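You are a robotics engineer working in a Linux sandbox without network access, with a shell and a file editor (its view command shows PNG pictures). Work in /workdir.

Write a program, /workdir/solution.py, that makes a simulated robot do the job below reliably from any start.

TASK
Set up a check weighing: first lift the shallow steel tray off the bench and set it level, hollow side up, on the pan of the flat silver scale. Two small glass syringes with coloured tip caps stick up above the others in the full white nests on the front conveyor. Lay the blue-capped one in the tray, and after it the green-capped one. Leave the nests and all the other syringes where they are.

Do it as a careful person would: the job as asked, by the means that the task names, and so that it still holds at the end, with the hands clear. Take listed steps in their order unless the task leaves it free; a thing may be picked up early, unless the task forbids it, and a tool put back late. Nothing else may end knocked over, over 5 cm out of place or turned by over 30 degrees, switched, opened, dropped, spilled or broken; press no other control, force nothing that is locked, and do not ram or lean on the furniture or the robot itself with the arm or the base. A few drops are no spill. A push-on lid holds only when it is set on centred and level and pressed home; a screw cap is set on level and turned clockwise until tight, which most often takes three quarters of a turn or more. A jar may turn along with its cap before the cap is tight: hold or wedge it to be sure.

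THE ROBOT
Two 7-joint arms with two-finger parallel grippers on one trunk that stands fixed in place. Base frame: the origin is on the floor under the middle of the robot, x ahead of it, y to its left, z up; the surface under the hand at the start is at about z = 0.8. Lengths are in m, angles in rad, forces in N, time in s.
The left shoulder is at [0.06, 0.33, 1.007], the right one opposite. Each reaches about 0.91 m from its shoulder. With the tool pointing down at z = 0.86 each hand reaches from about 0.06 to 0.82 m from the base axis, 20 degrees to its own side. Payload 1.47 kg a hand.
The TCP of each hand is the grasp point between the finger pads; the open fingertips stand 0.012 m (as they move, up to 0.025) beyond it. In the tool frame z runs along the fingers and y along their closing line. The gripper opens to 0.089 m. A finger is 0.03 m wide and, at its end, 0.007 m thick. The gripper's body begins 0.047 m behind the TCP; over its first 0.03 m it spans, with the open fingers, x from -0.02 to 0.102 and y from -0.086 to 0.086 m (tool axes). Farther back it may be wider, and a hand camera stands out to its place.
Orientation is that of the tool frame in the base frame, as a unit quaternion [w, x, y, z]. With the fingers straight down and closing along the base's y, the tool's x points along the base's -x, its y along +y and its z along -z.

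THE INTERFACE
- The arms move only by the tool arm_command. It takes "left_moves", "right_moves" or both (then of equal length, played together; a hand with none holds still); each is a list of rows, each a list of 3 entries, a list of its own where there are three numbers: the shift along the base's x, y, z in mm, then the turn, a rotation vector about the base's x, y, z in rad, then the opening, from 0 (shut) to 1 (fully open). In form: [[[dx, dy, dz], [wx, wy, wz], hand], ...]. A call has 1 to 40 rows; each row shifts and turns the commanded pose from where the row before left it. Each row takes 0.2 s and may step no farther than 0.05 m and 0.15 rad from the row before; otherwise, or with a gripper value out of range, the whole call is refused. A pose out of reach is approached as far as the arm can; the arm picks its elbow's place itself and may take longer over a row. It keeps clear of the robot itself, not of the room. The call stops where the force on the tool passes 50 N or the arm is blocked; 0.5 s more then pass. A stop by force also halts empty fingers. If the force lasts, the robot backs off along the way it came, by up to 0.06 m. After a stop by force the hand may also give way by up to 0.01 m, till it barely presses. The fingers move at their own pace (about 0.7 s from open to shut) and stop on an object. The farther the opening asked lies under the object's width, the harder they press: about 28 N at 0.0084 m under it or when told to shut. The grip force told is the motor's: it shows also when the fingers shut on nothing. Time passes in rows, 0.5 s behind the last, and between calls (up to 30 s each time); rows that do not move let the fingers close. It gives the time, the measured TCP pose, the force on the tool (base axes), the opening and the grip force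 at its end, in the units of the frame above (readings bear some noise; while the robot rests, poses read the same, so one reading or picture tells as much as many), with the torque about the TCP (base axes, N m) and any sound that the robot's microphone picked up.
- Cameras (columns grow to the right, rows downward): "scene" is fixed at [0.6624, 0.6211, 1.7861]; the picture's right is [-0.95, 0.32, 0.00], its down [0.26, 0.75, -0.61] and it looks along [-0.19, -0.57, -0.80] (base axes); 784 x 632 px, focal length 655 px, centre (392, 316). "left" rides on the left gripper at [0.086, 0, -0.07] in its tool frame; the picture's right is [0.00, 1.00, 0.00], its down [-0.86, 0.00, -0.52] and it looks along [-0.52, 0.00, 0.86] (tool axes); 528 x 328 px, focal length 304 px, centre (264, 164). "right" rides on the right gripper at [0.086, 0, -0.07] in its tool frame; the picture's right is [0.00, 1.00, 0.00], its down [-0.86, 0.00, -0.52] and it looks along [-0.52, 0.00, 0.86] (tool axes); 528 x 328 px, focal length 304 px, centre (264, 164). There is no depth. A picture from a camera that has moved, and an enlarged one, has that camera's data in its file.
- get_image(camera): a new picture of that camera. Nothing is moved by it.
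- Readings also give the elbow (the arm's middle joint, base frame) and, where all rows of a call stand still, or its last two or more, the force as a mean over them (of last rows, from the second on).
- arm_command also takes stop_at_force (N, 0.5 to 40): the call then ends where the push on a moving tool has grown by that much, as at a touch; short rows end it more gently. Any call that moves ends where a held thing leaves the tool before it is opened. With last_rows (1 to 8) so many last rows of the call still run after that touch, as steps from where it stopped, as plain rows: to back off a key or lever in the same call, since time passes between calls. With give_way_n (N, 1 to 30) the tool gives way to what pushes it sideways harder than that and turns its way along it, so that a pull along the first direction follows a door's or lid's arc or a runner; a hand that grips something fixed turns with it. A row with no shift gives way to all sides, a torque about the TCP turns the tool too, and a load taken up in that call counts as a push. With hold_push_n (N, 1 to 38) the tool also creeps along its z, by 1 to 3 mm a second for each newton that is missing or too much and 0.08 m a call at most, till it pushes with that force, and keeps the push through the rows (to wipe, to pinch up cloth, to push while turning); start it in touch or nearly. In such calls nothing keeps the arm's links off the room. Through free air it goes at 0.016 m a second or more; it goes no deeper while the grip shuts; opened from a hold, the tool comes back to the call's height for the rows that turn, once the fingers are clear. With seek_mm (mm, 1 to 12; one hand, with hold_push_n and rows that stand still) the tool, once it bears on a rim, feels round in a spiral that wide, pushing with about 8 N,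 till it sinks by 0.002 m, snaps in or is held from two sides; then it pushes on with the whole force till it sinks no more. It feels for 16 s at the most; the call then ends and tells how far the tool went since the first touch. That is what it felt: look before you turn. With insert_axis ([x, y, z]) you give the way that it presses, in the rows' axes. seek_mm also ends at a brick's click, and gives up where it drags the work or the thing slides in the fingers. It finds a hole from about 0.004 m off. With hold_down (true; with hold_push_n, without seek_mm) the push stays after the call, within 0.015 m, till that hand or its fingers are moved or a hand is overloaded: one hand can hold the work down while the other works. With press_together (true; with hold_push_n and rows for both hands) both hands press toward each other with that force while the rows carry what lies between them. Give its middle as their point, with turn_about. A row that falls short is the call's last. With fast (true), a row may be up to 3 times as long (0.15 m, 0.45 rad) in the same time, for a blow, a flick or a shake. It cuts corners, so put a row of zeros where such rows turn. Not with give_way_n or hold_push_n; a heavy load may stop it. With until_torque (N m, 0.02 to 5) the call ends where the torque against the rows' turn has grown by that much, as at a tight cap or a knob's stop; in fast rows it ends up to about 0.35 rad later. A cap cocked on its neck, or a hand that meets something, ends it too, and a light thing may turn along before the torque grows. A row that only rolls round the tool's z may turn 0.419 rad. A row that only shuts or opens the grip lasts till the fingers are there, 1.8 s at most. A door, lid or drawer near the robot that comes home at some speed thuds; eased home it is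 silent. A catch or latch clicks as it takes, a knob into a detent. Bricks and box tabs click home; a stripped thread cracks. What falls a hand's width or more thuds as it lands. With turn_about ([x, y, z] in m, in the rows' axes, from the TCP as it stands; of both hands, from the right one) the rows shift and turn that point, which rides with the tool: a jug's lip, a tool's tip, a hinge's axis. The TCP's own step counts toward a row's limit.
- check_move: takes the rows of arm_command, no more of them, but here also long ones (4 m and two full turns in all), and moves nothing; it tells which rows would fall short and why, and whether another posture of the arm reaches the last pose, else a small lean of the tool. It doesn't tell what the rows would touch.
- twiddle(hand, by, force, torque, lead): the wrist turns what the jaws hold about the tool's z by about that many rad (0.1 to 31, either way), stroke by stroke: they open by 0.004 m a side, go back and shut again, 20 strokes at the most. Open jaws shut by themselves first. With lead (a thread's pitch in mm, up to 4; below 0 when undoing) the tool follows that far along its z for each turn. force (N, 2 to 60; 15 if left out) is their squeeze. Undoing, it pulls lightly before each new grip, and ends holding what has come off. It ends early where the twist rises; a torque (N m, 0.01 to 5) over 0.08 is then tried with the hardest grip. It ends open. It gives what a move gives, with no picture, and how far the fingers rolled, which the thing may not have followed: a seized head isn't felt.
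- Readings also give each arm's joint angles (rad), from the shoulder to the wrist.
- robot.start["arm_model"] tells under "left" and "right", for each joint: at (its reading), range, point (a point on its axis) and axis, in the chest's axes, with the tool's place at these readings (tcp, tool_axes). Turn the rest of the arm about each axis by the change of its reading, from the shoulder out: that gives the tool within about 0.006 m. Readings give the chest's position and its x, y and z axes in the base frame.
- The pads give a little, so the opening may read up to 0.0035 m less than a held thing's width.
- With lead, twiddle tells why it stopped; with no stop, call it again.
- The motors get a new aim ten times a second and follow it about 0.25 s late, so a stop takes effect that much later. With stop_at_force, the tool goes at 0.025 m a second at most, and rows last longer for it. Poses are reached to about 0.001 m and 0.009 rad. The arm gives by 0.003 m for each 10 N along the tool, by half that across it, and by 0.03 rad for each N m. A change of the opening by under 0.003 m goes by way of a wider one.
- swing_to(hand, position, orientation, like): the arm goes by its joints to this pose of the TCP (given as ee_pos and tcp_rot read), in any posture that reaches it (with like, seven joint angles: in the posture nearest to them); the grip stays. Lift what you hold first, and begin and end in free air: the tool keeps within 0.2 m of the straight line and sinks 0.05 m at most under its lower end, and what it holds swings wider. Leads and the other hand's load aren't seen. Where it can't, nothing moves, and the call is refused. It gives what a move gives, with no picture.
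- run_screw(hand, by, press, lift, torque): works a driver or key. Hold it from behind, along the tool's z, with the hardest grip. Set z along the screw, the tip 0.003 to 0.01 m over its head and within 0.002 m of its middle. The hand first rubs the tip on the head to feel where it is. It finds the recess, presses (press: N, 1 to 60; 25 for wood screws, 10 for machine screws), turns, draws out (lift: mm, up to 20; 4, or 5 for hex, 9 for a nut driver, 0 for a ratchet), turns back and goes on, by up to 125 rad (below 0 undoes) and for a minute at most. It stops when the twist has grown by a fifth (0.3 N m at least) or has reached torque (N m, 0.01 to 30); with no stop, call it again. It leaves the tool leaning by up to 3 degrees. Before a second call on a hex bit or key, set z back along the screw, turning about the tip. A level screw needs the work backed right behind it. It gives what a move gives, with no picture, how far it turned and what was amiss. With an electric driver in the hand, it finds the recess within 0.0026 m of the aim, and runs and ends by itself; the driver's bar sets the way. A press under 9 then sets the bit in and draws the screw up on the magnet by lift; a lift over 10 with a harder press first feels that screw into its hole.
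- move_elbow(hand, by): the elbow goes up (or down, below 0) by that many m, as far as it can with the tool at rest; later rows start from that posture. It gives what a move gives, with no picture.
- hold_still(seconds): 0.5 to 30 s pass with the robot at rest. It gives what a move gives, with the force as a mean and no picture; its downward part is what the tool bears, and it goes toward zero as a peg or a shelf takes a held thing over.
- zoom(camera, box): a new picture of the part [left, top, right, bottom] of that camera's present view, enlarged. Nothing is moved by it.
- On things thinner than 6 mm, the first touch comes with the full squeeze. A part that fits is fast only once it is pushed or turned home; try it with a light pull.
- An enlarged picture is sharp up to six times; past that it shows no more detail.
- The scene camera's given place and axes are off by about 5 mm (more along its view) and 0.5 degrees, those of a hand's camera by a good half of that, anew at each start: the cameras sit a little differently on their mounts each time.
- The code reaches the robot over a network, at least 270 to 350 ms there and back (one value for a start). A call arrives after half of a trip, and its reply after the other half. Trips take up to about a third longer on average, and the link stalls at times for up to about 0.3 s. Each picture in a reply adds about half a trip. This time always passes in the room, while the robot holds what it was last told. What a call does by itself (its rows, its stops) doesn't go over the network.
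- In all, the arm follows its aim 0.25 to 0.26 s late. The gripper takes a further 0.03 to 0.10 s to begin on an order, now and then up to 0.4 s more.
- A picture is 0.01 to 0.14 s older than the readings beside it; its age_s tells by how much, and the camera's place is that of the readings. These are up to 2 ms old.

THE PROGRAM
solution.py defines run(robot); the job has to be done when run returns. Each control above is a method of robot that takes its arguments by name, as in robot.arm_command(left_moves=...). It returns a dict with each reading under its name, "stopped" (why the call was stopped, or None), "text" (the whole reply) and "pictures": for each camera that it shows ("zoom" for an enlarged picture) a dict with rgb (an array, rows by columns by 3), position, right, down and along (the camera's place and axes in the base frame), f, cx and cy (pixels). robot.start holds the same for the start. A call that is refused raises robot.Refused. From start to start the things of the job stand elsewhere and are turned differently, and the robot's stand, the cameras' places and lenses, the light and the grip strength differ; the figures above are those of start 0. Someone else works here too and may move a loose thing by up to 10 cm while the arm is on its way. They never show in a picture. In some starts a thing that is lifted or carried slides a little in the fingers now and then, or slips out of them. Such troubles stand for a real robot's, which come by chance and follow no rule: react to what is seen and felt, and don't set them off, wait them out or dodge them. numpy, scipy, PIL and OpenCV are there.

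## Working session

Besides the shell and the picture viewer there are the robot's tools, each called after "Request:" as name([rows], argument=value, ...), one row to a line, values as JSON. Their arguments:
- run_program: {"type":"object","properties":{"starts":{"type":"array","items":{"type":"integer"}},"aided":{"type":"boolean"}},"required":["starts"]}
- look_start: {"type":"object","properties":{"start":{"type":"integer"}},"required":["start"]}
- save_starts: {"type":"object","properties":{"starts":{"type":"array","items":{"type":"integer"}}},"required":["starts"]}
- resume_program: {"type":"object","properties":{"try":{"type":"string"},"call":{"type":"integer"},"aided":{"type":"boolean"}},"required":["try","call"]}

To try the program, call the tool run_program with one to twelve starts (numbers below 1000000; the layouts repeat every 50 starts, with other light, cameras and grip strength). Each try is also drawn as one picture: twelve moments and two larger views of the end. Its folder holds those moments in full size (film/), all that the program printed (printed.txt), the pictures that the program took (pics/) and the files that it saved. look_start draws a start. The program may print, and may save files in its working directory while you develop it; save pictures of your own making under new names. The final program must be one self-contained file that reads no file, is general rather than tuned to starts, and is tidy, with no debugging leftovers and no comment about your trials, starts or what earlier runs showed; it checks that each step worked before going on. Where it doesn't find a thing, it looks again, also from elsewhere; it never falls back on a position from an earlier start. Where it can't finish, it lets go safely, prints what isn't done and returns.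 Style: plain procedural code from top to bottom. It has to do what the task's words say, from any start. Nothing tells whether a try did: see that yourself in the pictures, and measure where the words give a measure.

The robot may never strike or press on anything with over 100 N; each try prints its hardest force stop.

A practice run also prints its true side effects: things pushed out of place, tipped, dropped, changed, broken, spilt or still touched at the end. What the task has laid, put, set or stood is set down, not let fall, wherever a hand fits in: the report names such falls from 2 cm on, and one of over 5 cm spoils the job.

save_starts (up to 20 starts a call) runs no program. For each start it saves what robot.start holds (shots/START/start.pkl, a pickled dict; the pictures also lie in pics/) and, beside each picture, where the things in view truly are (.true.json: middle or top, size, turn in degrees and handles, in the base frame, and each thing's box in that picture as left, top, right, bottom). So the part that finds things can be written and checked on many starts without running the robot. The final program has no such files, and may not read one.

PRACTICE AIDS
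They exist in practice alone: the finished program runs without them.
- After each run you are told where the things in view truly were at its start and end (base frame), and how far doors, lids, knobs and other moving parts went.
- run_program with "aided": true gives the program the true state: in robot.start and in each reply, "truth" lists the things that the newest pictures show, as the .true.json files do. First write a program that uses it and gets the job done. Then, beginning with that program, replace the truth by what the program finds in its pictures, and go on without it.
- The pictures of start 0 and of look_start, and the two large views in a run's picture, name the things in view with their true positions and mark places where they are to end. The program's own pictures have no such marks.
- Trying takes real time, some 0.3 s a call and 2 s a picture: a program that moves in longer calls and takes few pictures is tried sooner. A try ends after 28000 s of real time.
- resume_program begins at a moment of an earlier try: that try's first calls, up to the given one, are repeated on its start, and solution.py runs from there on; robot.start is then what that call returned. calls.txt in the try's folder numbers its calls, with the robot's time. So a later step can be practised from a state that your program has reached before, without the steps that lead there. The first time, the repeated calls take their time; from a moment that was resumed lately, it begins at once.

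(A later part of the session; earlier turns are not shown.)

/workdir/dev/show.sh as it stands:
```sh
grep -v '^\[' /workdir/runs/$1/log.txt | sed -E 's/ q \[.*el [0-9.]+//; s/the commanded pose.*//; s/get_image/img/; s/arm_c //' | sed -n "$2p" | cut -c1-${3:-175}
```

View /workdir/runs/016_start120/film.png

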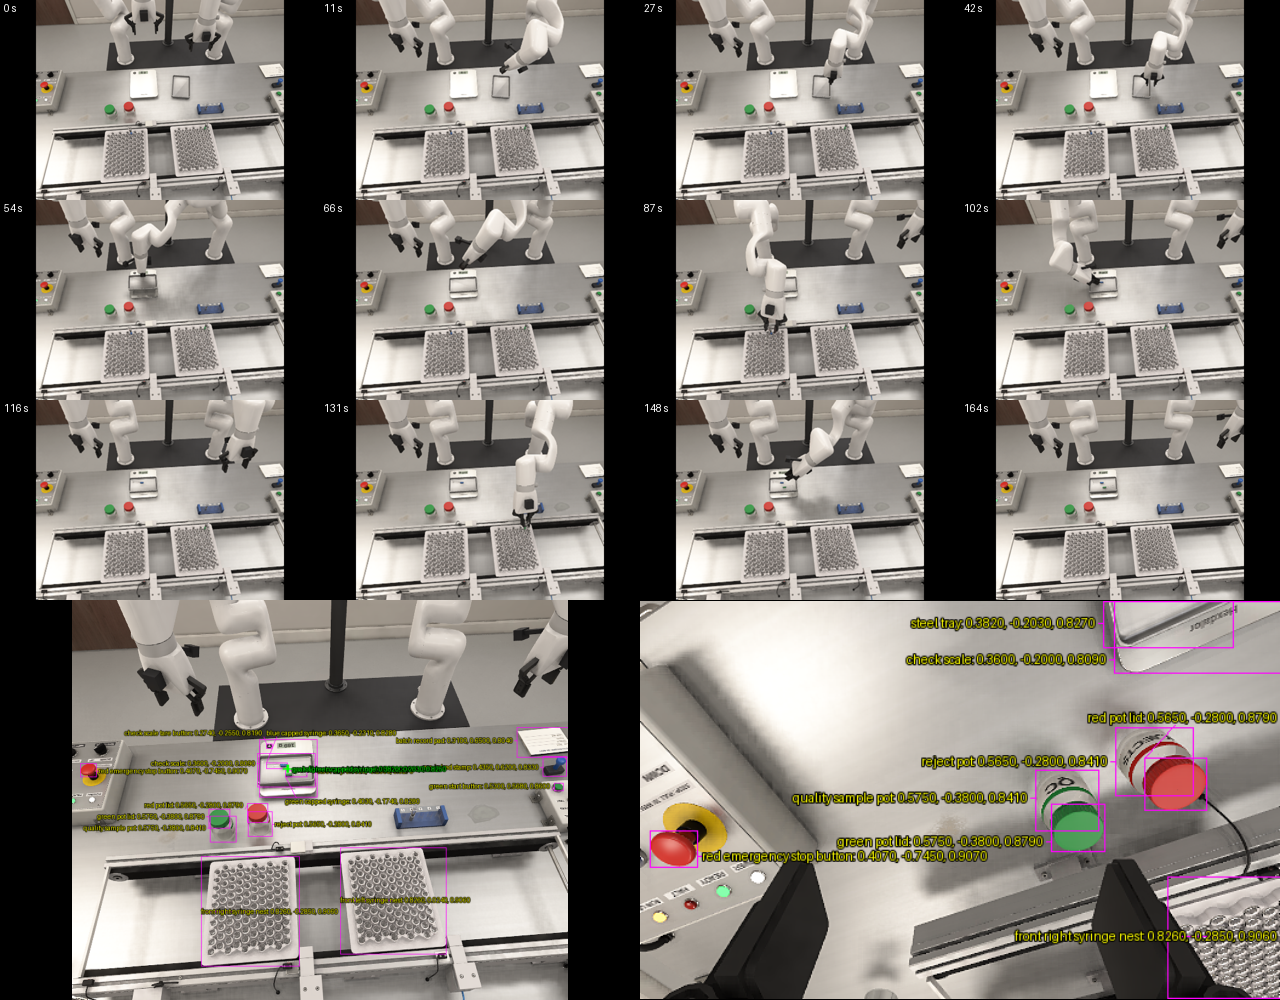

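```bash
cd /workdir && wc -l dev/main.py && sed -n 1,330p dev/main.py
```

```text
766 dev/main.py
"""Sets the steel tray on the scale's pan, then lays the blue-capped and the green-capped syringe in it."""
import cv2
import numpy as np
from scipy.optimize import least_squares
from scipy.spatial.transform import Rotation

# Sizes of the things, in m.
BENCH_Z = 0.8
CONVEYOR_Z = 0.9
TRAY_HALF = np.array([0.085, 0.055])
TRAY_RIM = 0.017
SCALE_Z = BENCH_Z + 0.018
SCALE_HALF = np.array([0.11, 0.085])
DISPLAY_SIZE = np.array([0.059, 0.0235])
DISPLAY_TO_BUTTON, DISPLAY_TO_MIDDLE, DISPLAY_TO_PAN = 0.055, 0.086, 0.104
CAP_LENGTH, CAP_WIDTH = 0.0205, 0.0094

# The robot.
SIDE = {'left': 1, 'right': -1}
OTHER = {'left': 'right', 'right': 'left'}
SHOULDER = {'left': np.array([0.06, 0.33]), 'right': np.array([0.06, -0.33])}
DOWN = np.diag([-1.0, 1.0, -1.0])
UP = np.array([0.0, 0.0, 1.0])
CAMERA_PLACE = np.array([0.086, 0.0, -0.07])
CAMERA_ALONG = np.array([-0.52, 0.0, 0.86])
FULL_OPENING = 0.089
FINGERTIP = np.array([0.0, 0.0, 0.025])
FINGER_CORNER = np.array([-0.015, 0.0, 0.025])


# ---------------------------------------------------------------- geometry

def about(axis, degrees):
    return Rotation.from_euler(axis, degrees, degrees=True).as_matrix()


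def tool_axes(yaw, lean=0.0):
    """Fingers down, turned by yaw about the vertical; a lean over 0 draws the fingertips back."""
    return about('z', yaw) @ about('y', lean) @ DOWN


def heading(vector):
    return np.degrees(np.arctan2(vector[1], vector[0]))


def slope(axes):
    return np.degrees(np.arccos(min(axes[2, 2], 1.0)))


def project(pic, points):
    offset = np.asarray(points) - pic['position']
    depth = np.maximum(offset @ pic['along'], 1e-3)
    return np.stack([pic['cx'] - 0.5 + pic['f'] * (offset @ pic['right']) / depth,
                     pic['cy'] - 0.5 + pic['f'] * (offset @ pic['down']) / depth], -1)


def rays(pic, pixels):
    uv = (np.asarray(pixels) + 0.5 - [pic['cx'], pic['cy']]) / pic['f']
    way = pic['along'] + uv[..., :1] * pic['right'] + uv[..., 1:] * pic['down']
    return way / np.linalg.norm(way, axis=-1, keepdims=True)


def sample(pic, image, points):
    """The image's values at a 2-D array of points in the room; NaN where they are out of view."""
    return cv2.remap(image, project(pic, points).astype(np.float32), None, cv2.INTER_LINEAR, borderValue=np.nan)


def level_grid(pic, z, step):
    """A square of points at height z around the place where the camera looks."""
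    height = pic['position'][2] - z
    middle = pic['position'] - pic['along'] * height / pic['along'][2]
    x, y = np.meshgrid(*[np.arange(-0.85 * height, 0.85 * height, step)] * 2)
    return middle + np.stack([x, y, np.zeros_like(x)], -1)


# ---------------------------------------------------------------- pictures

def fingers_in(pic):
    """Mask of the pixels that the hand's own fingers may cover."""
    place, axes, width = pic['tool']
    tip = 0.026 if width < 0.06 else 0.014
    covered = np.zeros(pic['rgb'].shape[:2], np.uint8)
    for side in (1, -1):
        corners = [[x, side * (width / 2 + y), z] for x in (-0.016, 0.016)
                   for y, z in ((-0.002, tip), (0.009, tip), (-0.002, -0.04), (0.028, -0.025))]
        outline = project(pic, place + np.array(corners) @ axes.T).astype(np.int32)
        cv2.fillConvexPoly(covered, cv2.convexHull(outline), 1)
    return covered > 0


def brightness(pic):
    """Log brightness, NaN on the fingers."""
    return np.where(fingers_in(pic), np.float32('nan'), np.log(pic['rgb'].astype(np.float32).mean(2) + 8))


def balanced(pic):
    """Red, green and blue with the colour cast taken out."""
    rgb = pic['rgb'].astype(np.float32)
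    some = rgb.reshape(-1, 3)[::7] + 1
    cast = np.median(some / some.mean(1, keepdims=True), 0)
    return np.moveaxis(rgb / cast + 8, 2, 0)


def camera_shift(images, focal, centre):
    """How far a hand camera sits from its nominal place (right, down, along), from its open fingers."""
    grey = np.max([image.astype(np.float32).mean(2) for image in images], 0)
    dark, bright = np.percentile(grey[-60:], 10), np.median(grey[190:290])
    mask = (cv2.resize(grey, None, fx=4, fy=4) < dark + 0.4 * (bright - dark)).astype(np.uint8)
    mask[:len(mask) // 2] = 0
    boxes = cv2.connectedComponentsWithStats(cv2.morphologyEx(mask, cv2.MORPH_OPEN, np.ones((9, 9))))[2][1:] / 4
    on_left = boxes[:, 0] + boxes[:, 2] / 2 < centre[0]
    if on_left.all() or not on_left.any():
        return None
    left, right = (part[np.argmax(part[:, 4])] for part in (boxes[on_left], boxes[~on_left]))
    inner = np.array([left[0] + left[2], right[0]])
    depth = focal * FULL_OPENING / max(inner[1] - inner[0], 1)
    along = 0.1193 - depth
    shift = np.array([(centre[0] - inner.mean()) * depth / focal,
                      0.0195 - ((left[1] + right[1]) / 2 - centre[1]) * (0.108 - along) / focal, along])
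    return shift if abs(left[1] - right[1]) < 5 and np.all(np.abs(shift) < [0.007, 0.007, 0.016]) else None


# ---------------------------------------------------------------- the scale

def button_near(grey, pixel):
    """The middle of the black disc near a pixel of a picture with 1 mm to the pixel, or None."""
    corner = np.round(pixel).astype(int) - 18
    patch = grey[corner[1]:corner[1] + 37, corner[0]:corner[0] + 37]
    if patch.shape != (37, 37) or np.isnan(patch).any():
        return None
    radius = np.hypot(*np.mgrid[-12:13, -12:13])
    face, surround = (radius > 4) & (radius < 8), (radius > 9.5) & (radius < 12.5)
    kernel = (surround / surround.sum() - face / face.sum()).astype(np.float32)
    _, contrast, _, at = cv2.minMaxLoc(cv2.matchTemplate(patch, kernel, cv2.TM_CCORR))
    return corner + at + 12 if contrast > 0.45 else None


def scale_in(pic):
    """Finds the scale by its pale green display and the tare button at one end of that."""
    step = 0.001
    grid = level_grid(pic, SCALE_Z, step)
    red, green, blue = np.log(balanced(pic))
    tint = sample(pic, cv2.GaussianBlur(green - (red + blue) / 2, (0, 0), 1), grid)
    grey = sample(pic, brightness(pic), grid)
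    for level in (0.04, 0.03, 0.055, 0.02):
        mask = cv2.morphologyEx((tint > level).astype(np.uint8), cv2.MORPH_CLOSE, np.ones((7, 7)))
        mask = cv2.morphologyEx(mask, cv2.MORPH_OPEN, np.ones((3, 3)))
        for outline in cv2.findContours(mask, cv2.RETR_EXTERNAL, cv2.CHAIN_APPROX_SIMPLE)[0]:
            middle, size, angle = cv2.minAreaRect(outline)
            if np.abs(np.sort(size)[::-1] * step - DISPLAY_SIZE).max() > 0.006:
                continue
            aside = about('z', angle + 90 * (size[0] < size[1]))[:2, 0] * DISPLAY_TO_BUTTON / step
            buttons = [at for at in (button_near(grey, middle + way * aside) for way in (1, -1)) if at is not None]
            if len(buttons) == 1:
                display, button = (grid[0, 0] + np.append(at, 0) * step for at in (middle, buttons[0]))
                axes = about('z', heading(button - display) + 90)
                return {'pan': display + DISPLAY_TO_PAN * axes[:, 0], 'axes': axes, 'button': button,
                        'middle': display + DISPLAY_TO_MIDDLE * axes[:, 0]}
    return None


# ---------------------------------------------------------------- the tray

def guess_tray(pic):
    """The level pose where four dark lines best form the tray's walls, with a score."""
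    step = 0.002
    grid = level_grid(pic, BENCH_Z + 0.016, step)
    grey = sample(pic, brightness(pic), grid)
    seen = cv2.erode(np.isfinite(grey).astype(np.uint8), np.ones((3, 3)))
    grey = cv2.GaussianBlur(np.nan_to_num(grey), (0, 0), 0.8)
    ridge = np.minimum(cv2.morphologyEx(grey, cv2.MORPH_BLACKHAT, np.ones((9, 9))), 0.4) * seen
    ridge = ridge.astype(np.float32)
    size = int(np.hypot(*ridge.shape))
    half_long, half_short = np.round((TRAY_HALF - 0.003) / step).astype(int)
    guesses = []
    for yaw in range(0, 180, 3):
        warp = cv2.getRotationMatrix2D((ridge.shape[1] / 2, ridge.shape[0] / 2), yaw, 1)
        warp[:, 2] += (size - np.array(ridge.shape[::-1])) / 2
        turned = cv2.warpAffine(ridge, warp, (size, size))
        walls = []
        for axis, box, offset in ((0, (2 * half_long - 11, 1), half_short), (1, (1, 2 * half_short - 11), half_long)):
            line = cv2.blur(turned, box)
            line = line - np.maximum(np.roll(line, 6, axis), np.roll(line, -6, axis))
            line = cv2.dilate(line, np.ones((5, 1) if axis == 0 else (1, 5)))
            walls += [np.roll(line, offset, axis), np.roll(line, -offset, axis)]
        _, score, _, at = cv2.minMaxLoc(cv2.blur(np.min(walls, 0) + np.mean(walls, 0), (5, 5)))
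        spot = cv2.invertAffineTransform(warp) @ np.append(at, 1)
        guesses.append((score, yaw, grid[0, 0] + np.append(spot, 0) * step))
    score, yaw, rim = max(guesses, key=lambda guess: guess[0])
    return {'rim': rim, 'axes': about('z', yaw), 'score': score}


def rim_marks(pic, grey, tray, leeway):
    """For short stretches of the rim, the sight line along which its outer edge shows (or None)."""
    step = 0.0004
    shifts = np.arange(-leeway, leeway + step / 2, step)
    across = np.arange(-leeway - 0.008, leeway + 0.006, step)
    marks = []
    for wall, (axis, sign) in enumerate(((0, 1), (0, -1), (1, 1), (1, -1))):
        outward, lengthwise = sign * np.eye(3)[axis], np.eye(3)[1 - axis]
        span = TRAY_HALF[1 - axis] - 0.019
        for at in np.linspace(-span, span, 7 + 4 * axis):
            spot = outward * TRAY_HALF[axis] + lengthwise * at
            strip = spot + across[:, None, None] * outward + np.linspace(-0.005, 0.005, 9)[:, None] * lengthwise
            profile = sample(pic, grey, tray['rim'] + strip @ tray['axes'].T).mean(1)
            eye = (pic['position'] - tray['rim']) @ tray['axes'] - spot
            slant = eye @ outward / eye[2]
            bands = (-np.clip(0.0058 - 0.006 * slant, 0.0048, 0.008), -0.003), (-0.0024, -0.0002), (0.0006, 0.004)
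            inside, bead, outside = (np.mean([np.interp(shifts + t, across, profile) for t in np.linspace(*band, 7)], 0)
                                     for band in bands)
            share = np.interp(slant, (0, 0.15, 0.6), (0, 0.4, 1))
            contrast = bead - (1 - share) * inside - share * outside
            if np.isfinite(contrast).mean() < 0.7:
                continue
            best = np.nanargmax(contrast)
            edge = tray['rim'] + tray['axes'] @ (spot + shifts[best] * outward)
            marks.append((wall, spot, lengthwise, edge - pic['position'] if contrast[best] > 0.1 else None))
    return marks


def fit_tray(pic, guess):
    """Fits the rim's pose near a guess; None if the picture does not bear it out."""
    grey = brightness(pic)

    def posed(change):
        return {'rim': guess['rim'] + change[:3], 'axes': Rotation.from_rotvec(change[3:]).as_matrix() @ guess['axes']}

    def misses(change):
        tray = posed(change)
        normals = np.cross(sights, ways @ tray['axes'].T)
        normals /= np.linalg.norm(normals, axis=1, keepdims=True)
        return np.sum((tray['rim'] + spots @ tray['axes'].T - pic['position']) * normals, 1) * 1000

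    def costs(change):
        return np.append(misses(change), change * [20, 20, 60 * stiffness, 8 * stiffness, 8 * stiffness, 2])

    change = np.zeros(6)
    for leeway, stiffness in ((0.012, 8), (0.008, 1), (0.004, 1)):
        marks = rim_marks(pic, grey, posed(change), leeway)
        found = [mark for mark in marks if mark[3] is not None]
        if len(found) < 10:
            return None
        walls, spots, ways, sights = (np.array(column) for column in zip(*found))
        change = least_squares(costs, change, loss='soft_l1', f_scale=0.5, x_scale=[0.001] * 3 + [0.01] * 3).x
    good = np.abs(misses(change)) < 1.2
    walls_seen = np.sum(np.bincount(walls[good], minlength=4) >= 2)
    if good.sum() < max(10, 0.65 * len(marks)) or walls_seen < 3:
        return None
    return posed(change)


def tray_stayed(pic, tray):
    """Whether the part of the rim that shows in a close view is where it was."""
    marks = rim_marks(pic, brightness(pic), tray, 0.0045)
    return len(marks) >= 5 and np.mean([mark[3] is not None for mark in marks]) > 0.75


# ---------------------------------------------------------------- the caps

def colour_mask(pic, colour):
    red, green, blue = balanced(pic)
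    if colour == 'blue':
        return (blue > 1.12 * green) & (green > 0.95 * red) & (red < 0.72 * blue)
    return (green > 1.1 * blue) & (red < 0.77 * green)


def cap_sightings(pic, colour):
    """The compact patches of a colour, each with its middle and its spread in pixels."""
    mask = cv2.morphologyEx(colour_mask(pic, colour).astype(np.uint8), cv2.MORPH_CLOSE, np.ones((3, 3)))
    _, labels, boxes, middles = cv2.connectedComponentsWithStats(mask)
    cut_off = np.pad(fingers_in(pic)[1:-1, 1:-1], 1, constant_values=True)
    sightings = []
    for label in set(np.nonzero(boxes[:, 4] >= 20)[0]) - set(labels[cut_off]) - {0}:
        spread = np.cov(np.nonzero(labels == label)[::-1])
        if boxes[label, 4] > 8.5 * np.sqrt(max(np.linalg.det(spread), 0)):
            sightings.append({'pic': pic, 'pixel': middles[label], 'spread': spread})
    return sightings


def cap_from(sightings):
    """The cap's middle and axis from several sightings; None if they do not agree on a thing of its size."""
    eyes = np.array([seen['pic']['position'] for seen in sightings])
    ways = np.array([rays(seen['pic'], seen['pixel']) for seen in sightings])
    across = np.eye(3) - ways[:, :, None] * ways[:, None, :]
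    middle = np.linalg.lstsq(np.vstack(across), np.einsum('nij,nj->ni', across, eyes).ravel(), rcond=None)[0]
    ranges = np.sum((middle - eyes) * ways, 1)
    misses = np.linalg.norm(np.einsum('nij,nj->ni', across, middle - eyes), axis=1)
    if ranges.min() < 0.05 or np.any(misses > 0.0015 + 0.006 * ranges):
        return None

    def misfit(axis):
        total = 0
        for seen in sightings:
            pic = seen['pic']
            scale = (project(pic, middle + np.eye(3) * 0.001) - project(pic, middle)).T / 0.001
            model = scale @ (CAP_WIDTH ** 2 * np.eye(3) + (CAP_LENGTH ** 2 - CAP_WIDTH ** 2) * np.outer(axis, axis))
            ratios = np.linalg.eigvals(np.linalg.solve(model @ scale.T / 12, seen['spread'])).real
            total += np.sum(np.log(np.maximum(ratios, 1e-6)) ** 2)
        return np.sqrt(total / len(sightings))

    axis = min([UP] + [about('z', yaw)[:, 0] for yaw in range(0, 180, 3)], key=misfit)
    if misfit(axis) > 0.9:
        return None
    return {'middle': middle, 'axis': axis, 'standing': axis[2] > 0.5, 'misfit': misfit(axis)}


# ---------------------------------------------------------------- moving and looking

ARMS = {}  # for each hand: its measured pose and width, its aim, and its camera's correction


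def note(reply):
    """Keeps each hand's measured pose and opening from a reply."""
    for hand, arm in ARMS.items():
        w, x, y, z = reply[hand + '_tcp_rot']
        arm.update(place=np.array(reply[hand + '_ee_pos']), axes=Rotation.from_quat([x, y, z, w]).as_matrix(),
                   width=reply[hand + '_grip_width'])


def azimuth(hand, spot):
    return heading(spot[:2] - SHOULDER[hand])


def reach(hand, spot):
    return np.linalg.norm(spot[:2] - SHOULDER[hand])


def yaw_along(hand, spot, way):
    """The yaw that lays the fingers' flats along a direction, within the wrist's range."""
    side = SIDE[hand]
```

```bash
cd /workdir && bash dev/show.sh 016_start120 8,30
```

```text
  #8 img left find_tray:468<set_tray:555 steel [0.399, 0.029, 0.809] -9.0 0 | blue  [0.741, -0.259, 0.948] -90.0 0 | green [0.741, 0.084, 0.948] -90.0 0
  #9 15.4s l grip_tray:508<set_tray:564 [0.4115, 0.0806, 0.9403] F [0.5, -0.3, -1.0] w 0.0356 0.1
  #10 img left grip_tray:510<set_tray:564 steel [0.399, 0.029, 0.809] -9.0 0 | blue  [0.741, -0.259, 0.948] -90.0 0 | green [0.741, 0.084, 0.948] -90.0 0
  #11 20.1s l grip_tray:512<set_tray:564 [0.4108, 0.082, 0.8597] F [0.6, 0.4, 0.4] w 0.0356 0.0
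  #12 img left grip_tray:510<set_tray:564 steel [0.399, 0.029, 0.809] -9.0 0 | blue  [0.741, -0.259, 0.948] -90.0 0 | green [0.741, 0.084, 0.948] -90.0 0
  #13 22.9s l grip_tray:512<set_tray:564 [0.411, 0.0815, 0.8298] F [-0.5, 0.5, 0.2] w 0.0356 0.1
  #14 img left grip_tray:516<set_tray:564 steel [0.399, 0.029, 0.809] -9.0 0 | blue  [0.741, -0.259, 0.948] -90.0 0 | green [0.741, 0.084, 0.948] -90.0 0
  #15 24.9s l grip_tray:517<set_tray:564 [0.411, 0.0814, 0.8302] F [-0.5, -0.5, -0.2] w 0.0029 25.6
  #16 26.5s l follow:538<carry_tray:541 [0.4101, 0.0818, 0.8736] F [1.4, -0.1, -0.7] w 0.0001 22.6
  #17 28.0s l let_go:374<carry_tray:547 [0.4103, 0.0818, 0.8748] F [0.9, -1.5, -0.1] w 0.022 0.1
  #18 30.1s l let_go:375<carry_tray:547 [0.4101, 0.0809, 0.9528] F [0.1, -0.7, -1.6] w 0.022 0.2
  #19 32.6s l view:425<find_tray:456 [0.4354, 0.0471, 1.0135] F [-0.2, -1.0, 0.5] w 0.0889 0.1
  #20 img left view:426<find_tray:456 steel [0.398, 0.032, 0.809] -10.0 0 | blue  [0.741, -0.259, 0.948] -90.0 0 | green [0.741, 0.084, 0.948] -90.0 0
  #21 img left find_tray:468<set_tray:555 steel [0.398, 0.032, 0.809] -10.0 0 | blue  [0.741, -0.259, 0.948] -90.0 0 | green [0.741, 0.084, 0.948] -90.0 0
  #22 36.8s l grip_tray:508<set_tray:564 [0.4091, 0.0843, 0.9407] F [-0.8, 0.6, 0.5] w 0.0356 0.1
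  #23 img left grip_tray:510<set_tray:564 steel [0.398, 0.032, 0.809] -10.0 0 | blue  [0.741, -0.259, 0.948] -90.0 0 | green [0.741, 0.084, 0.948] -90.0 0
  #24 41.3s l grip_tray:512<set_tray:564 [0.4095, 0.0843, 0.8598] F [-0.3, 0.1, 0.4] w 0.0356 0.1
  #25 img left grip_tray:510<set_tray:564 steel [0.398, 0.032, 0.809] -10.0 0 | blue  [0.741, -0.259, 0.948] -90.0 0 | green [0.741, 0.084, 0.948] -90.0 0
  #26 44.1s l grip_tray:512<set_tray:564 [0.4095, 0.0842, 0.8299] F [0.4, -0.3, -0.6] w 0.0356 0.1
  #27 img left grip_tray:516<set_tray:564 steel [0.398, 0.032, 0.809] -10.0 0 | blue  [0.741, -0.259, 0.948] -90.0 0 | green [0.741, 0.084, 0.948] -90.0 0
  #28 46.1s l grip_tray:517<set_tray:564 [0.4104, 0.0841, 0.83] F [0.5, 0.1, -0.7] w 0.0027 25.5
  #29 47.6s l follow:538<carry_tray:541 [0.4089, 0.0839, 0.8736] F [1.1, 0.2, -1.9] w 0.0027 25.6
  #30 48.8s l follow:538<carry_tray:541 [0.389, 0.0846, 0.8732] F [-0.4, 0.1, -2.3] w 0.0027 25.3
```

```bash
cd /workdir && sed -n 330,770p dev/main.py
```

```text
    side = SIDE[hand]
    least = side * azimuth(hand, spot) + 20
    return side * (least + (side * heading(way) - least) % 180)


def move(robot, hand, place, axes=None, opening=None, step=0.04, turn=0.12, touch=None):
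    """Goes straight to a pose (with touch: till it feels that force); tells whether it got there."""
    arm, side = ARMS[hand], SIDE[hand]
    axes = arm['aim'][1] if axes is None else axes
    # A wide turn goes in two halves, so that the wrist takes the way that is within its range.
    before, after = ((side * (heading(each[:, 1]) - 90) + 90) % 360 for each in (arm['aim'][1], axes))
    if abs(after - before) > 150:
        move(robot, hand, arm['aim'][0], about('z', side * (after - before) / 2) @ arm['aim'][1])
    arm.update(opening=arm['opening'] if opening is None else opening, parked=False)
    shift, spin = place - arm['aim'][0], Rotation.from_matrix(axes @ arm['aim'][1].T).as_rotvec()
    count = int(max(np.linalg.norm(shift) / step, np.linalg.norm(spin) / turn)) + 1
    rows = [[(shift * 1000 / count).tolist(), (spin / count).tolist(), arm['opening']]] * count
    options = {'stop_at_force': touch} if touch else {}
    for first in range(0, count, 40):
        reply = robot.arm_command(**{hand + '_moves': rows[first:first + 40]}, **options)
        if reply['stopped']:
            break
    note(reply)
    arrived = (not reply['stopped'] and np.linalg.norm(arm['place'] - place) < 0.008
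               and Rotation.from_matrix(axes @ arm['axes'].T).magnitude() < 0.03)
    arm['aim'] = (place, axes) if arrived else (arm['place'], arm['axes'])
    return arrived


def move_by(robot, hand, shift, **options):
    return move(robot, hand, ARMS[hand]['aim'][0] + shift, **options)


def holds(hand):
    return ARMS[hand]['opening'] == 0 and ARMS[hand]['width'] > 0.0012


def lower(robot, hand, depth):
    """Lowers the hand by depth at most; tells whether what it holds has come to bear on something."""
    return not move_by(robot, hand, -depth * UP, step=0.003, touch=2.8) and holds(hand)


def let_go(robot, hand):
    """Opens the fingers a little and lifts them clear."""
    move_by(robot, hand, 0.001 * UP, opening=0.25)
    move_by(robot, hand, 0.08 * UP, step=0.015)


def park(robot, hand):
    """Takes a hand up and out to its own side."""
    arm = ARMS[hand]
    if not arm['parked']:
        if arm['place'][2] < 1.03:
            move_by(robot, hand, (1.04 - arm['place'][2]) * UP)
        place, axes = np.array([0.4, 0.43 * SIDE[hand], 1.12]), tool_axes(25 * SIDE[hand])
        move(robot, hand, place, axes, 0 if holds(hand) else 1)
        arm['parked'] = True


def unpark(robot, hand):
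    """Swings a parked hand out with its elbow high, the posture that reaches best."""
    arm = ARMS[hand]
    place, axes = np.array([0.55, 0.22 * SIDE[hand], 1.12]), tool_axes(10 * SIDE[hand], -10)
    x, y, z, w = Rotation.from_matrix(axes).as_quat().tolist()
    try:
        note(robot.swing_to(hand=hand, position=place.tolist(), orientation=[w, x, y, z],
                            like=[0.3, 0.0, 0.0, 1.7, 0.0, 1.1, -2.7]))
        arm.update(aim=(place, axes), parked=False)
    except robot.Refused:
        move(robot, hand, place, axes)


def look(robot, hand):
    """A picture from a hand's camera, with the camera's place corrected."""
    arm = ARMS[hand]
    pic = dict(robot.get_image(camera=hand)['pictures'][hand], tool=(arm['place'], arm['axes'], arm['width']))
    if arm['width'] > FULL_OPENING - 0.002 and len(arm['open_views']) < 6:
        arm['open_views'].append(pic['rgb'])
        shift = camera_shift(arm['open_views'], pic['f'], (pic['cx'], pic['cy']))
        if shift is not None:
            arm['camera_shift'] = shift
    pic['position'] = pic['position'] + arm['camera_shift'] @ [pic['right'], pic['down'], pic['along']]
    return pic


def view(robot, hand, target, distance):
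    """A picture of a place: from straight above on the bench, from the front on the conveyor."""
    park(robot, OTHER[hand])
    if ARMS[hand]['parked']:
        unpark(robot, hand)
    if target[2] < CONVEYOR_Z:
        turned, lean = np.interp(reach(hand, target), (0.37, 0.65), (45, 125)), 31
    else:
        turned, lean = 20, -22
    axes = tool_axes(azimuth(hand, target) + turned * SIDE[hand], lean)
    move(robot, hand, target - axes @ (distance * CAMERA_ALONG + CAMERA_PLACE), axes, 0 if holds(hand) else 1)
    return look(robot, hand)


def stereo_view(robot, hand, target, distance):
    """Two pictures of a place from side by side."""
    first = view(robot, hand, target, distance)
    move_by(robot, hand, 0.07 * SIDE[hand] * first['right'])
    return first, look(robot, hand)


def on_bench(x, y):
    return np.array([x, y, SCALE_Z])


# ---------------------------------------------------------------- the tray onto the scale

def find_scale(robot, hand):
    """Looks over the bench from one place after another till the scale shows."""
    for x, y in ((0.34, -0.15), (0.27, -0.08), (0.4, -0.25), (0.34, 0.15), (0.5, 0.0)):
        scale = scale_in(view(robot, hand, on_bench(x, y), 0.33))
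        if scale:
            return scale
    return None


def find_tray(robot, hand, near):
    """The tray's pose once it lies still, and a picture of it from above."""
    places = [] if near is None else [(on_bench(*near[:2]), 0.3)]
    places += [(on_bench(x, y), 0.42) for x, y in ((0.39, 0.17), (0.48, 0.0), (0.33, -0.15), (0.45, 0.33), (0.3, 0.2))]
    for target, distance in places:
        pic = view(robot, hand, target, distance)
        for _ in range(5):
            guess = guess_tray(pic)
            if guess['score'] < 0.1:
                break
            if distance > 0.35 or np.linalg.norm((guess['rim'] - target)[:2]) > 0.03:
                target, distance = on_bench(*guess['rim'][:2]), 0.3
                pic = view(robot, hand, target, distance)
                continue
            tray = fit_tray(pic, guess)
            if tray is None:
                break
            pic = look(robot, hand)
            again = fit_tray(pic, tray)
            if again and np.linalg.norm((again['rim'] - tray['rim'])[:2]) < 0.002:
                return again, pic
    return None, pic


def on_pan(tray, scale):
    offset = tray['rim'] - scale['pan'] - TRAY_RIM * UP
    return (np.linalg.norm(offset[:2]) < 0.012 and abs(offset[2]) < 0.008 and slope(tray['axes']) < 3.5
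            and abs(tray['axes'][:, 0] @ scale['axes'][:, 0]) < 0.2)


def obstacles(pic, scale, tray):
    """Points of the coloured things, the tare button and, beside a tray on the bench, the scale."""
    grid = level_grid(pic, BENCH_Z + 0.03, 0.004)
    colours = balanced(pic)
    vivid = sample(pic, (1 - colours.min(0) / colours.max(0)).astype(np.float32), grid) > 0.35
    points = [grid[cv2.erode(vivid.astype(np.uint8), np.ones((2, 2))) > 0], [scale['button']]]
    if tray['rim'][2] < SCALE_Z + TRAY_RIM - 0.005:
        x, y = np.meshgrid(*(np.linspace(-half, half, 25) for half in SCALE_HALF))
        points.append(scale['middle'] + np.stack([x, y, 0 * x], -1).reshape(-1, 3) @ scale['axes'].T)
    return np.vstack(points)


def grip_tray(robot, hand, tray, in_the_way):
    """Pinches the long wall that has more room beside it; adds a place that proves blocked to in_the_way."""
    def room(outward):
        outer_finger = tray['rim'] + (TRAY_HALF[1] + 0.02) * outward
        clearance = np.linalg.norm((np.vstack(in_the_way) - outer_finger)[:, :2], axis=1).min()
        return min(clearance, 0.05) + 0.004 * (SIDE[hand] * outward[1] - outward[0])

    lengthwise, crosswise, upward = (tray['axes'] if slope(tray['axes']) > 3.5
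                                     else about('z', heading(tray['axes'][:, 0]))).T
    outward = max((crosswise, -crosswise), key=room)
    wall = tray['rim'] + (TRAY_HALF[1] - 0.002) * outward
    way = np.sign(lengthwise @ about('z', yaw_along(hand, wall, lengthwise))[:, 0])
    axes = np.column_stack([way * lengthwise, way * crosswise, upward]) @ DOWN
    place = wall + 0.0135 * upward

    arrived = move(robot, hand, place + 0.11 * upward, axes, 0.4)
    for height in (0.03, 0.0):
        if not arrived or not tray_stayed(look(robot, hand), tray):
            break
        arrived = move(robot, hand, place + height * upward, axes, step=0.005, touch=3)
    else:
        if not arrived and (ARMS[hand]['place'] - place) @ upward < 0.004:
            arrived = move_by(robot, hand, 0.002 * upward)
        if arrived and tray_stayed(look(robot, hand), tray):
            move_by(robot, hand, 0 * UP, opening=0)
            if holds(hand) and ARMS[hand]['width'] < 0.007:
                return True
            move_by(robot, hand, 0 * UP, opening=0.3)
    if not arrived:
        in_the_way.append(wall + 0.02 * outward)
    move_by(robot, hand, max(0.96 - ARMS[hand]['place'][2], 0) * UP, step=0.02)
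    return False


def carry_tray(robot, hand, tray, scale):
    """Carries the tray low to the pan; gives where it was last and whether it was set down there."""
    arm = ARMS[hand]
    place, gripped = arm['aim']
    middle = gripped.T @ (tray['rim'] - place)
    above = scale['pan'] + (TRAY_RIM + 0.025) * UP
    way = [(np.append(tray['rim'][:2], above[2]), gripped),
           (np.array([above[0], tray['rim'][1], above[2]]), tool_axes(heading(gripped[:, 1]) - 90)),
           (above, tool_axes(heading(scale['axes'][:, 0]) + 90 * SIDE[hand]))]

    def follow(poses):
        return all(move(robot, hand, spot - axes @ middle, axes, step=0.015, turn=0.08) and holds(hand)
                   for spot, axes in poses)

    done = follow(way) and lower(robot, hand, 0.036)
    if not done and holds(hand):
        move_by(robot, hand, max(above[2] - (arm['place'] + arm['axes'] @ middle)[2], 0) * UP)
        follow(way[1::-1])
        lower(robot, hand, 0.06)
    last = arm['place'] + arm['axes'] @ middle
    let_go(robot, hand)
    return last, done


def set_tray(robot, hand, scale, near):
    """Brings the tray onto the pan and keeps scale up to date; gives the tray's pose there, or None."""
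    blocked, slipped = [], False
    for _ in range(12):
        tray, pic = find_tray(robot, hand, near)
        if tray is None:
            return None
        near = tray['rim']
        if np.linalg.norm(near - scale['pan']) < 0.05:
            scale.update(scale_in(pic) or find_scale(robot, hand) or {})
        if on_pan(tray, scale) and not slipped:
            return tray
        in_the_way = [obstacles(pic, scale, tray)] + blocked
        if grip_tray(robot, hand, tray, in_the_way):
            near, done = carry_tray(robot, hand, tray, scale)
            slipped = not done
        blocked = in_the_way[1:]
    return None


# ---------------------------------------------------------------- the syringes into the tray

def cap_in(pictures, colour):
    """The cap of a colour that two pictures agree on best, or None."""
    first, second = (cap_sightings(pic, colour) for pic in pictures)
    caps = [cap_from([one, other]) for one in first for other in second]
    caps = [cap for cap in caps if cap and BENCH_Z - 0.015 < cap['middle'][2] < 0.96 and cap['middle'][0] < 0.93]
    return min(caps, key=lambda cap: cap['misfit'], default=None)


def find_cap(robot, colour, hand, near):
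    """Looks near a place, then along the conveyor, then over the bench; gives the cap and the hand that saw it."""
    places = []
    if near is not None:
        places += [(hand, np.array([near[0] + 0.08, near[1], 0.92]), 0.36)] if near[0] > 0.62 else []
        places += [(hand, on_bench(min(near[0], 0.58), near[1]), 0.3)]
    for x, y, z, distance in ((0.84, 0.2, 0.92, 0.43), (0.54, 0.18, SCALE_Z, 0.36), (0.34, 0.18, SCALE_Z, 0.36),
                              (0.84, 0.05, 0.92, 0.36), (0.84, 0.36, 0.92, 0.36), (0.45, 0.02, SCALE_Z, 0.3)):
        places += [(each, np.array([x, y * SIDE[each], z]), distance) for each in (hand, OTHER[hand])]
    for hand, target, distance in places:
        cap = cap_in(stereo_view(robot, hand, target, distance), colour)
        if cap:
            return cap, hand
    return None, hand


def in_tray(cap, tray):
    spot = (cap['middle'] - tray['rim']) @ tray['axes']
    return not cap['standing'] and np.all(np.abs(spot[:2]) < TRAY_HALF - 0.005) and -0.022 < spot[2] < -0.003


def sighting_of(pic, colour, middle):
    """The sighting of the cap close to where it is expected, if there is one."""
    def miss(seen):
        return np.linalg.norm(np.cross(middle - pic['position'], rays(pic, seen['pixel'])))

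    seen = min(cap_sightings(pic, colour), key=miss, default=None)
    return seen if seen and miss(seen) < 0.012 else None


def plan_grip(hand, cap):
    """The tool's axes and opening, its place from the cap's middle, and three stops on the way there."""
    middle = cap['middle']
    if cap['standing']:
        # By the barrel, from the front and leaning, so that it lies level once the hand has leant back.
        yaw = azimuth(hand, middle) + 25 * SIDE[hand]
        axes, opening = tool_axes(yaw, -35), 0.4
        offset = about('z', yaw) @ [0.011, 0, 0.027] - axes @ FINGER_CORNER
        way_in = [[-0.06, 0.05, 0.06], [-0.06, -0.05, 0.06], [-0.035, 0, 0.01]]
    elif middle[0] < 0.62 and reach(hand, middle) < 0.66:
        # Lying within easy reach: by the cap, from straight above.
        yaw = yaw_along(hand, middle, cap['axis'])
        axes, opening = tool_axes(yaw), 0.25
        offset = -axes @ [0, 0, 0.021]
        way_in = [[0, 0.04, 0.12], [0, -0.04, 0.12], [0, 0, 0.03]]
    else:
        # Lying far out: by the cap, from the front; the closing fingers turn it the rest of the way.
        ahead = azimuth(hand, middle) + 15 * SIDE[hand]
        askew = (heading(cap['axis']) - ahead + 90) % 180 - 90
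        yaw = ahead + np.clip(askew, -25, 25)
        axes, opening = tool_axes(yaw, -25), np.interp(abs(askew), (25, 90), (0.3, 0.65))
        offset = -axes @ [0.01, 0, 0.023]
        way_in = [[-0.05, 0.04, 0.09], [-0.05, -0.04, 0.09], [0, 0, 0.03]]
    return axes, opening, offset, np.array(way_in) @ about('z', yaw).T


def grip_syringe(robot, hand, colour, cap):
    """Closes in on a syringe, placing its cap anew at each stop; tells whether the fingers hold it."""
    middle = cap['middle']
    axes, opening, offset, way_in = plan_grip(hand, cap)
    way_out = (way_in[0] + way_in[1]) / 2

    sightings = []
    for stand_off in way_in:
        feel = {'step': 0.005, 'touch': 3} if len(sightings) == 2 and not cap['standing'] else {'step': 0.025}
        arrived = move(robot, hand, middle + offset + stand_off, axes, opening, **feel)
        sightings.append(sighting_of(look(robot, hand), colour, middle))
        if not arrived or sightings[-1] is None:
            break
        if len(sightings) > 1:
            closer = cap_from(sightings)
            if closer is None or closer['standing'] != cap['standing']:
                break
            middle = closer['middle']
    else:
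        if cap['standing']:
            arrived = move(robot, hand, middle + offset, axes, step=0.015)
        else:
            move(robot, hand, middle + offset - 0.005 * UP, axes, step=0.003, touch=2)
            move_by(robot, hand, 0.001 * UP)
            arrived = ARMS[hand]['place'][2] < (middle + offset)[2] + 0.004
        if arrived:
            move_by(robot, hand, 0 * UP, opening=0.18)
            move_by(robot, hand, 0 * UP, opening=0)
            if 0.006 < ARMS[hand]['width'] < 0.013:
                return True
            move_by(robot, hand, 0 * UP, opening=opening)
    if len(sightings) == 3:
        move(robot, hand, middle + offset + way_out, step=0.02)
    return False


def free_lane(tray, laid, hand):
    """The line along the tray, on one side of its middle, that keeps farthest from the syringes in it."""
    def room(lane):
        gaps = [np.linalg.norm((cap['middle'] + along * cap['axis'] - lane)[:2])
                for cap in laid for along in np.linspace(-0.055, 0.055, 12)]
        return min(gaps, default=SIDE[hand] * lane[0])

    floor = tray['rim'] - (TRAY_RIM - 0.001) * UP
    return max((floor + 0.019 * sign * tray['axes'][:, 1] for sign in (1, -1)), key=room)


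def lay_syringe(robot, hand, stood, tray, scale, laid):
    """Carries the held syringe to the tray and lays it along it; keeps tray up to date."""
    arm, side = ARMS[hand], SIDE[hand]
    height = max(arm['place'][2] + 0.02, 0.94)
    move_by(robot, hand, (height - arm['place'][2]) * UP, step=0.01)
    for tries_left in (2, 1, 0):
        lengthwise = tray['axes'][:, 0] * np.sign(side * tray['axes'][1, 0])
        axes = tool_axes(heading(lengthwise), 47 if stood else 0)
        lane = free_lane(tray, laid, hand)
        place = lane + 0.035 * lengthwise - axes @ FINGER_CORNER if stood else lane - axes @ FINGERTIP
        toward = (arm['place'] - place)[:2]
        via = np.append(place[:2] + toward * 0.14 / max(np.linalg.norm(toward), 0.28), height)
        for pose in ((via, tool_axes(45 * side)), (place + 0.04 * UP, axes)):
            if holds(hand):
                move(robot, hand, *pose, step=0.025)
        if holds(hand) and (not tries_left or tray_stayed(look(robot, hand), tray)):
            lower(robot, hand, 0.07)
            if not tries_left or tray_stayed(look(robot, hand), tray):
                break
        if not holds(hand):
            break
        tray.update(set_tray(robot, OTHER[hand], scale, tray['rim']) or {})
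        park(robot, OTHER[hand])
    let_go(robot, hand)


def put_syringe(robot, colour, hand, near, tray, scale, laid):
    """Brings one syringe into the tray; gives its cap's pose there, or None."""
    for _ in range(8):
        cap, hand = find_cap(robot, colour, hand, near)
        if cap is None or in_tray(cap, tray):
            return cap
        near = cap['middle']
        if grip_syringe(robot, hand, colour, cap):
            lay_syringe(robot, hand, cap['standing'], tray, scale, laid)
            near = ARMS[hand]['place']
    return None


# ---------------------------------------------------------------- the job

def do_job(robot):
    """Gives what is not done, or None."""
    scale = find_scale(robot, 'left')
    if scale is None:
        return 'the scale was not found, so the tray and both syringes are where they were'
    near = None
    for _ in range(2):
        tray = set_tray(robot, 'left', scale, near)
        if tray is None:
            return 'the tray is not on the pan, and the syringes are not laid in it'
        laid = []
        for colour, hand, rest in (('blue', 'right', ', and so is the green-capped one'), ('green', 'left', '')):
            cap = put_syringe(robot, colour, hand, near, tray, scale, laid)
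            if cap is None:
                return f'the {colour}-capped syringe is missing from the tray{rest}'
            laid.append(cap)
        near = tray['rim']
        pictures = stereo_view(robot, 'left', on_bench(*near[:2]), 0.3)
        tray = fit_tray(pictures[0], tray)
        caps = [cap_in(pictures, colour) for colour in ('blue', 'green')]
        if tray and on_pan(tray, scale) and all(cap and in_tray(cap, tray) for cap in caps):
            return None
    return 'the last look did not show the tray on the pan with both syringes in it'


def run(robot):
    for hand in SIDE:
        ARMS[hand] = {'opening': 1, 'parked': False, 'camera_shift': np.zeros(3),
                      'open_views': [robot.start['pictures'][hand]['rgb']]}
    note(robot.start)
    for arm in ARMS.values():
        arm['aim'] = (arm['place'], arm['axes'])
    try:
        undone = do_job(robot)
    except robot.Refused as refusal:
        undone = f'the job was broken off, as a call was refused ({refusal})'
    for hand, arm in ARMS.items():
        if holds(hand):
            lower(robot, hand, arm['place'][2] - BENCH_Z)
            let_go(robot, hand)
        park(robot, hand)
    print(f'Not done: {undone}.' if undone else 'Done: the tray is on the pan with both syringes in it.')
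```

```bash
cd /workdir && cp dev/main.py solution.py && python -m py_compile solution.py && grep -n -i -E "truth|open\(|import |print" solution.py
```

```text
2:import cv2
3:import numpy as np
4:from scipy.optimize import least_squares
5:from scipy.spatial.transform import Rotation
766:    print(f'Not done: {undone}.' if undone else 'Done: the tray is on the pan with both syringes in it.')
```

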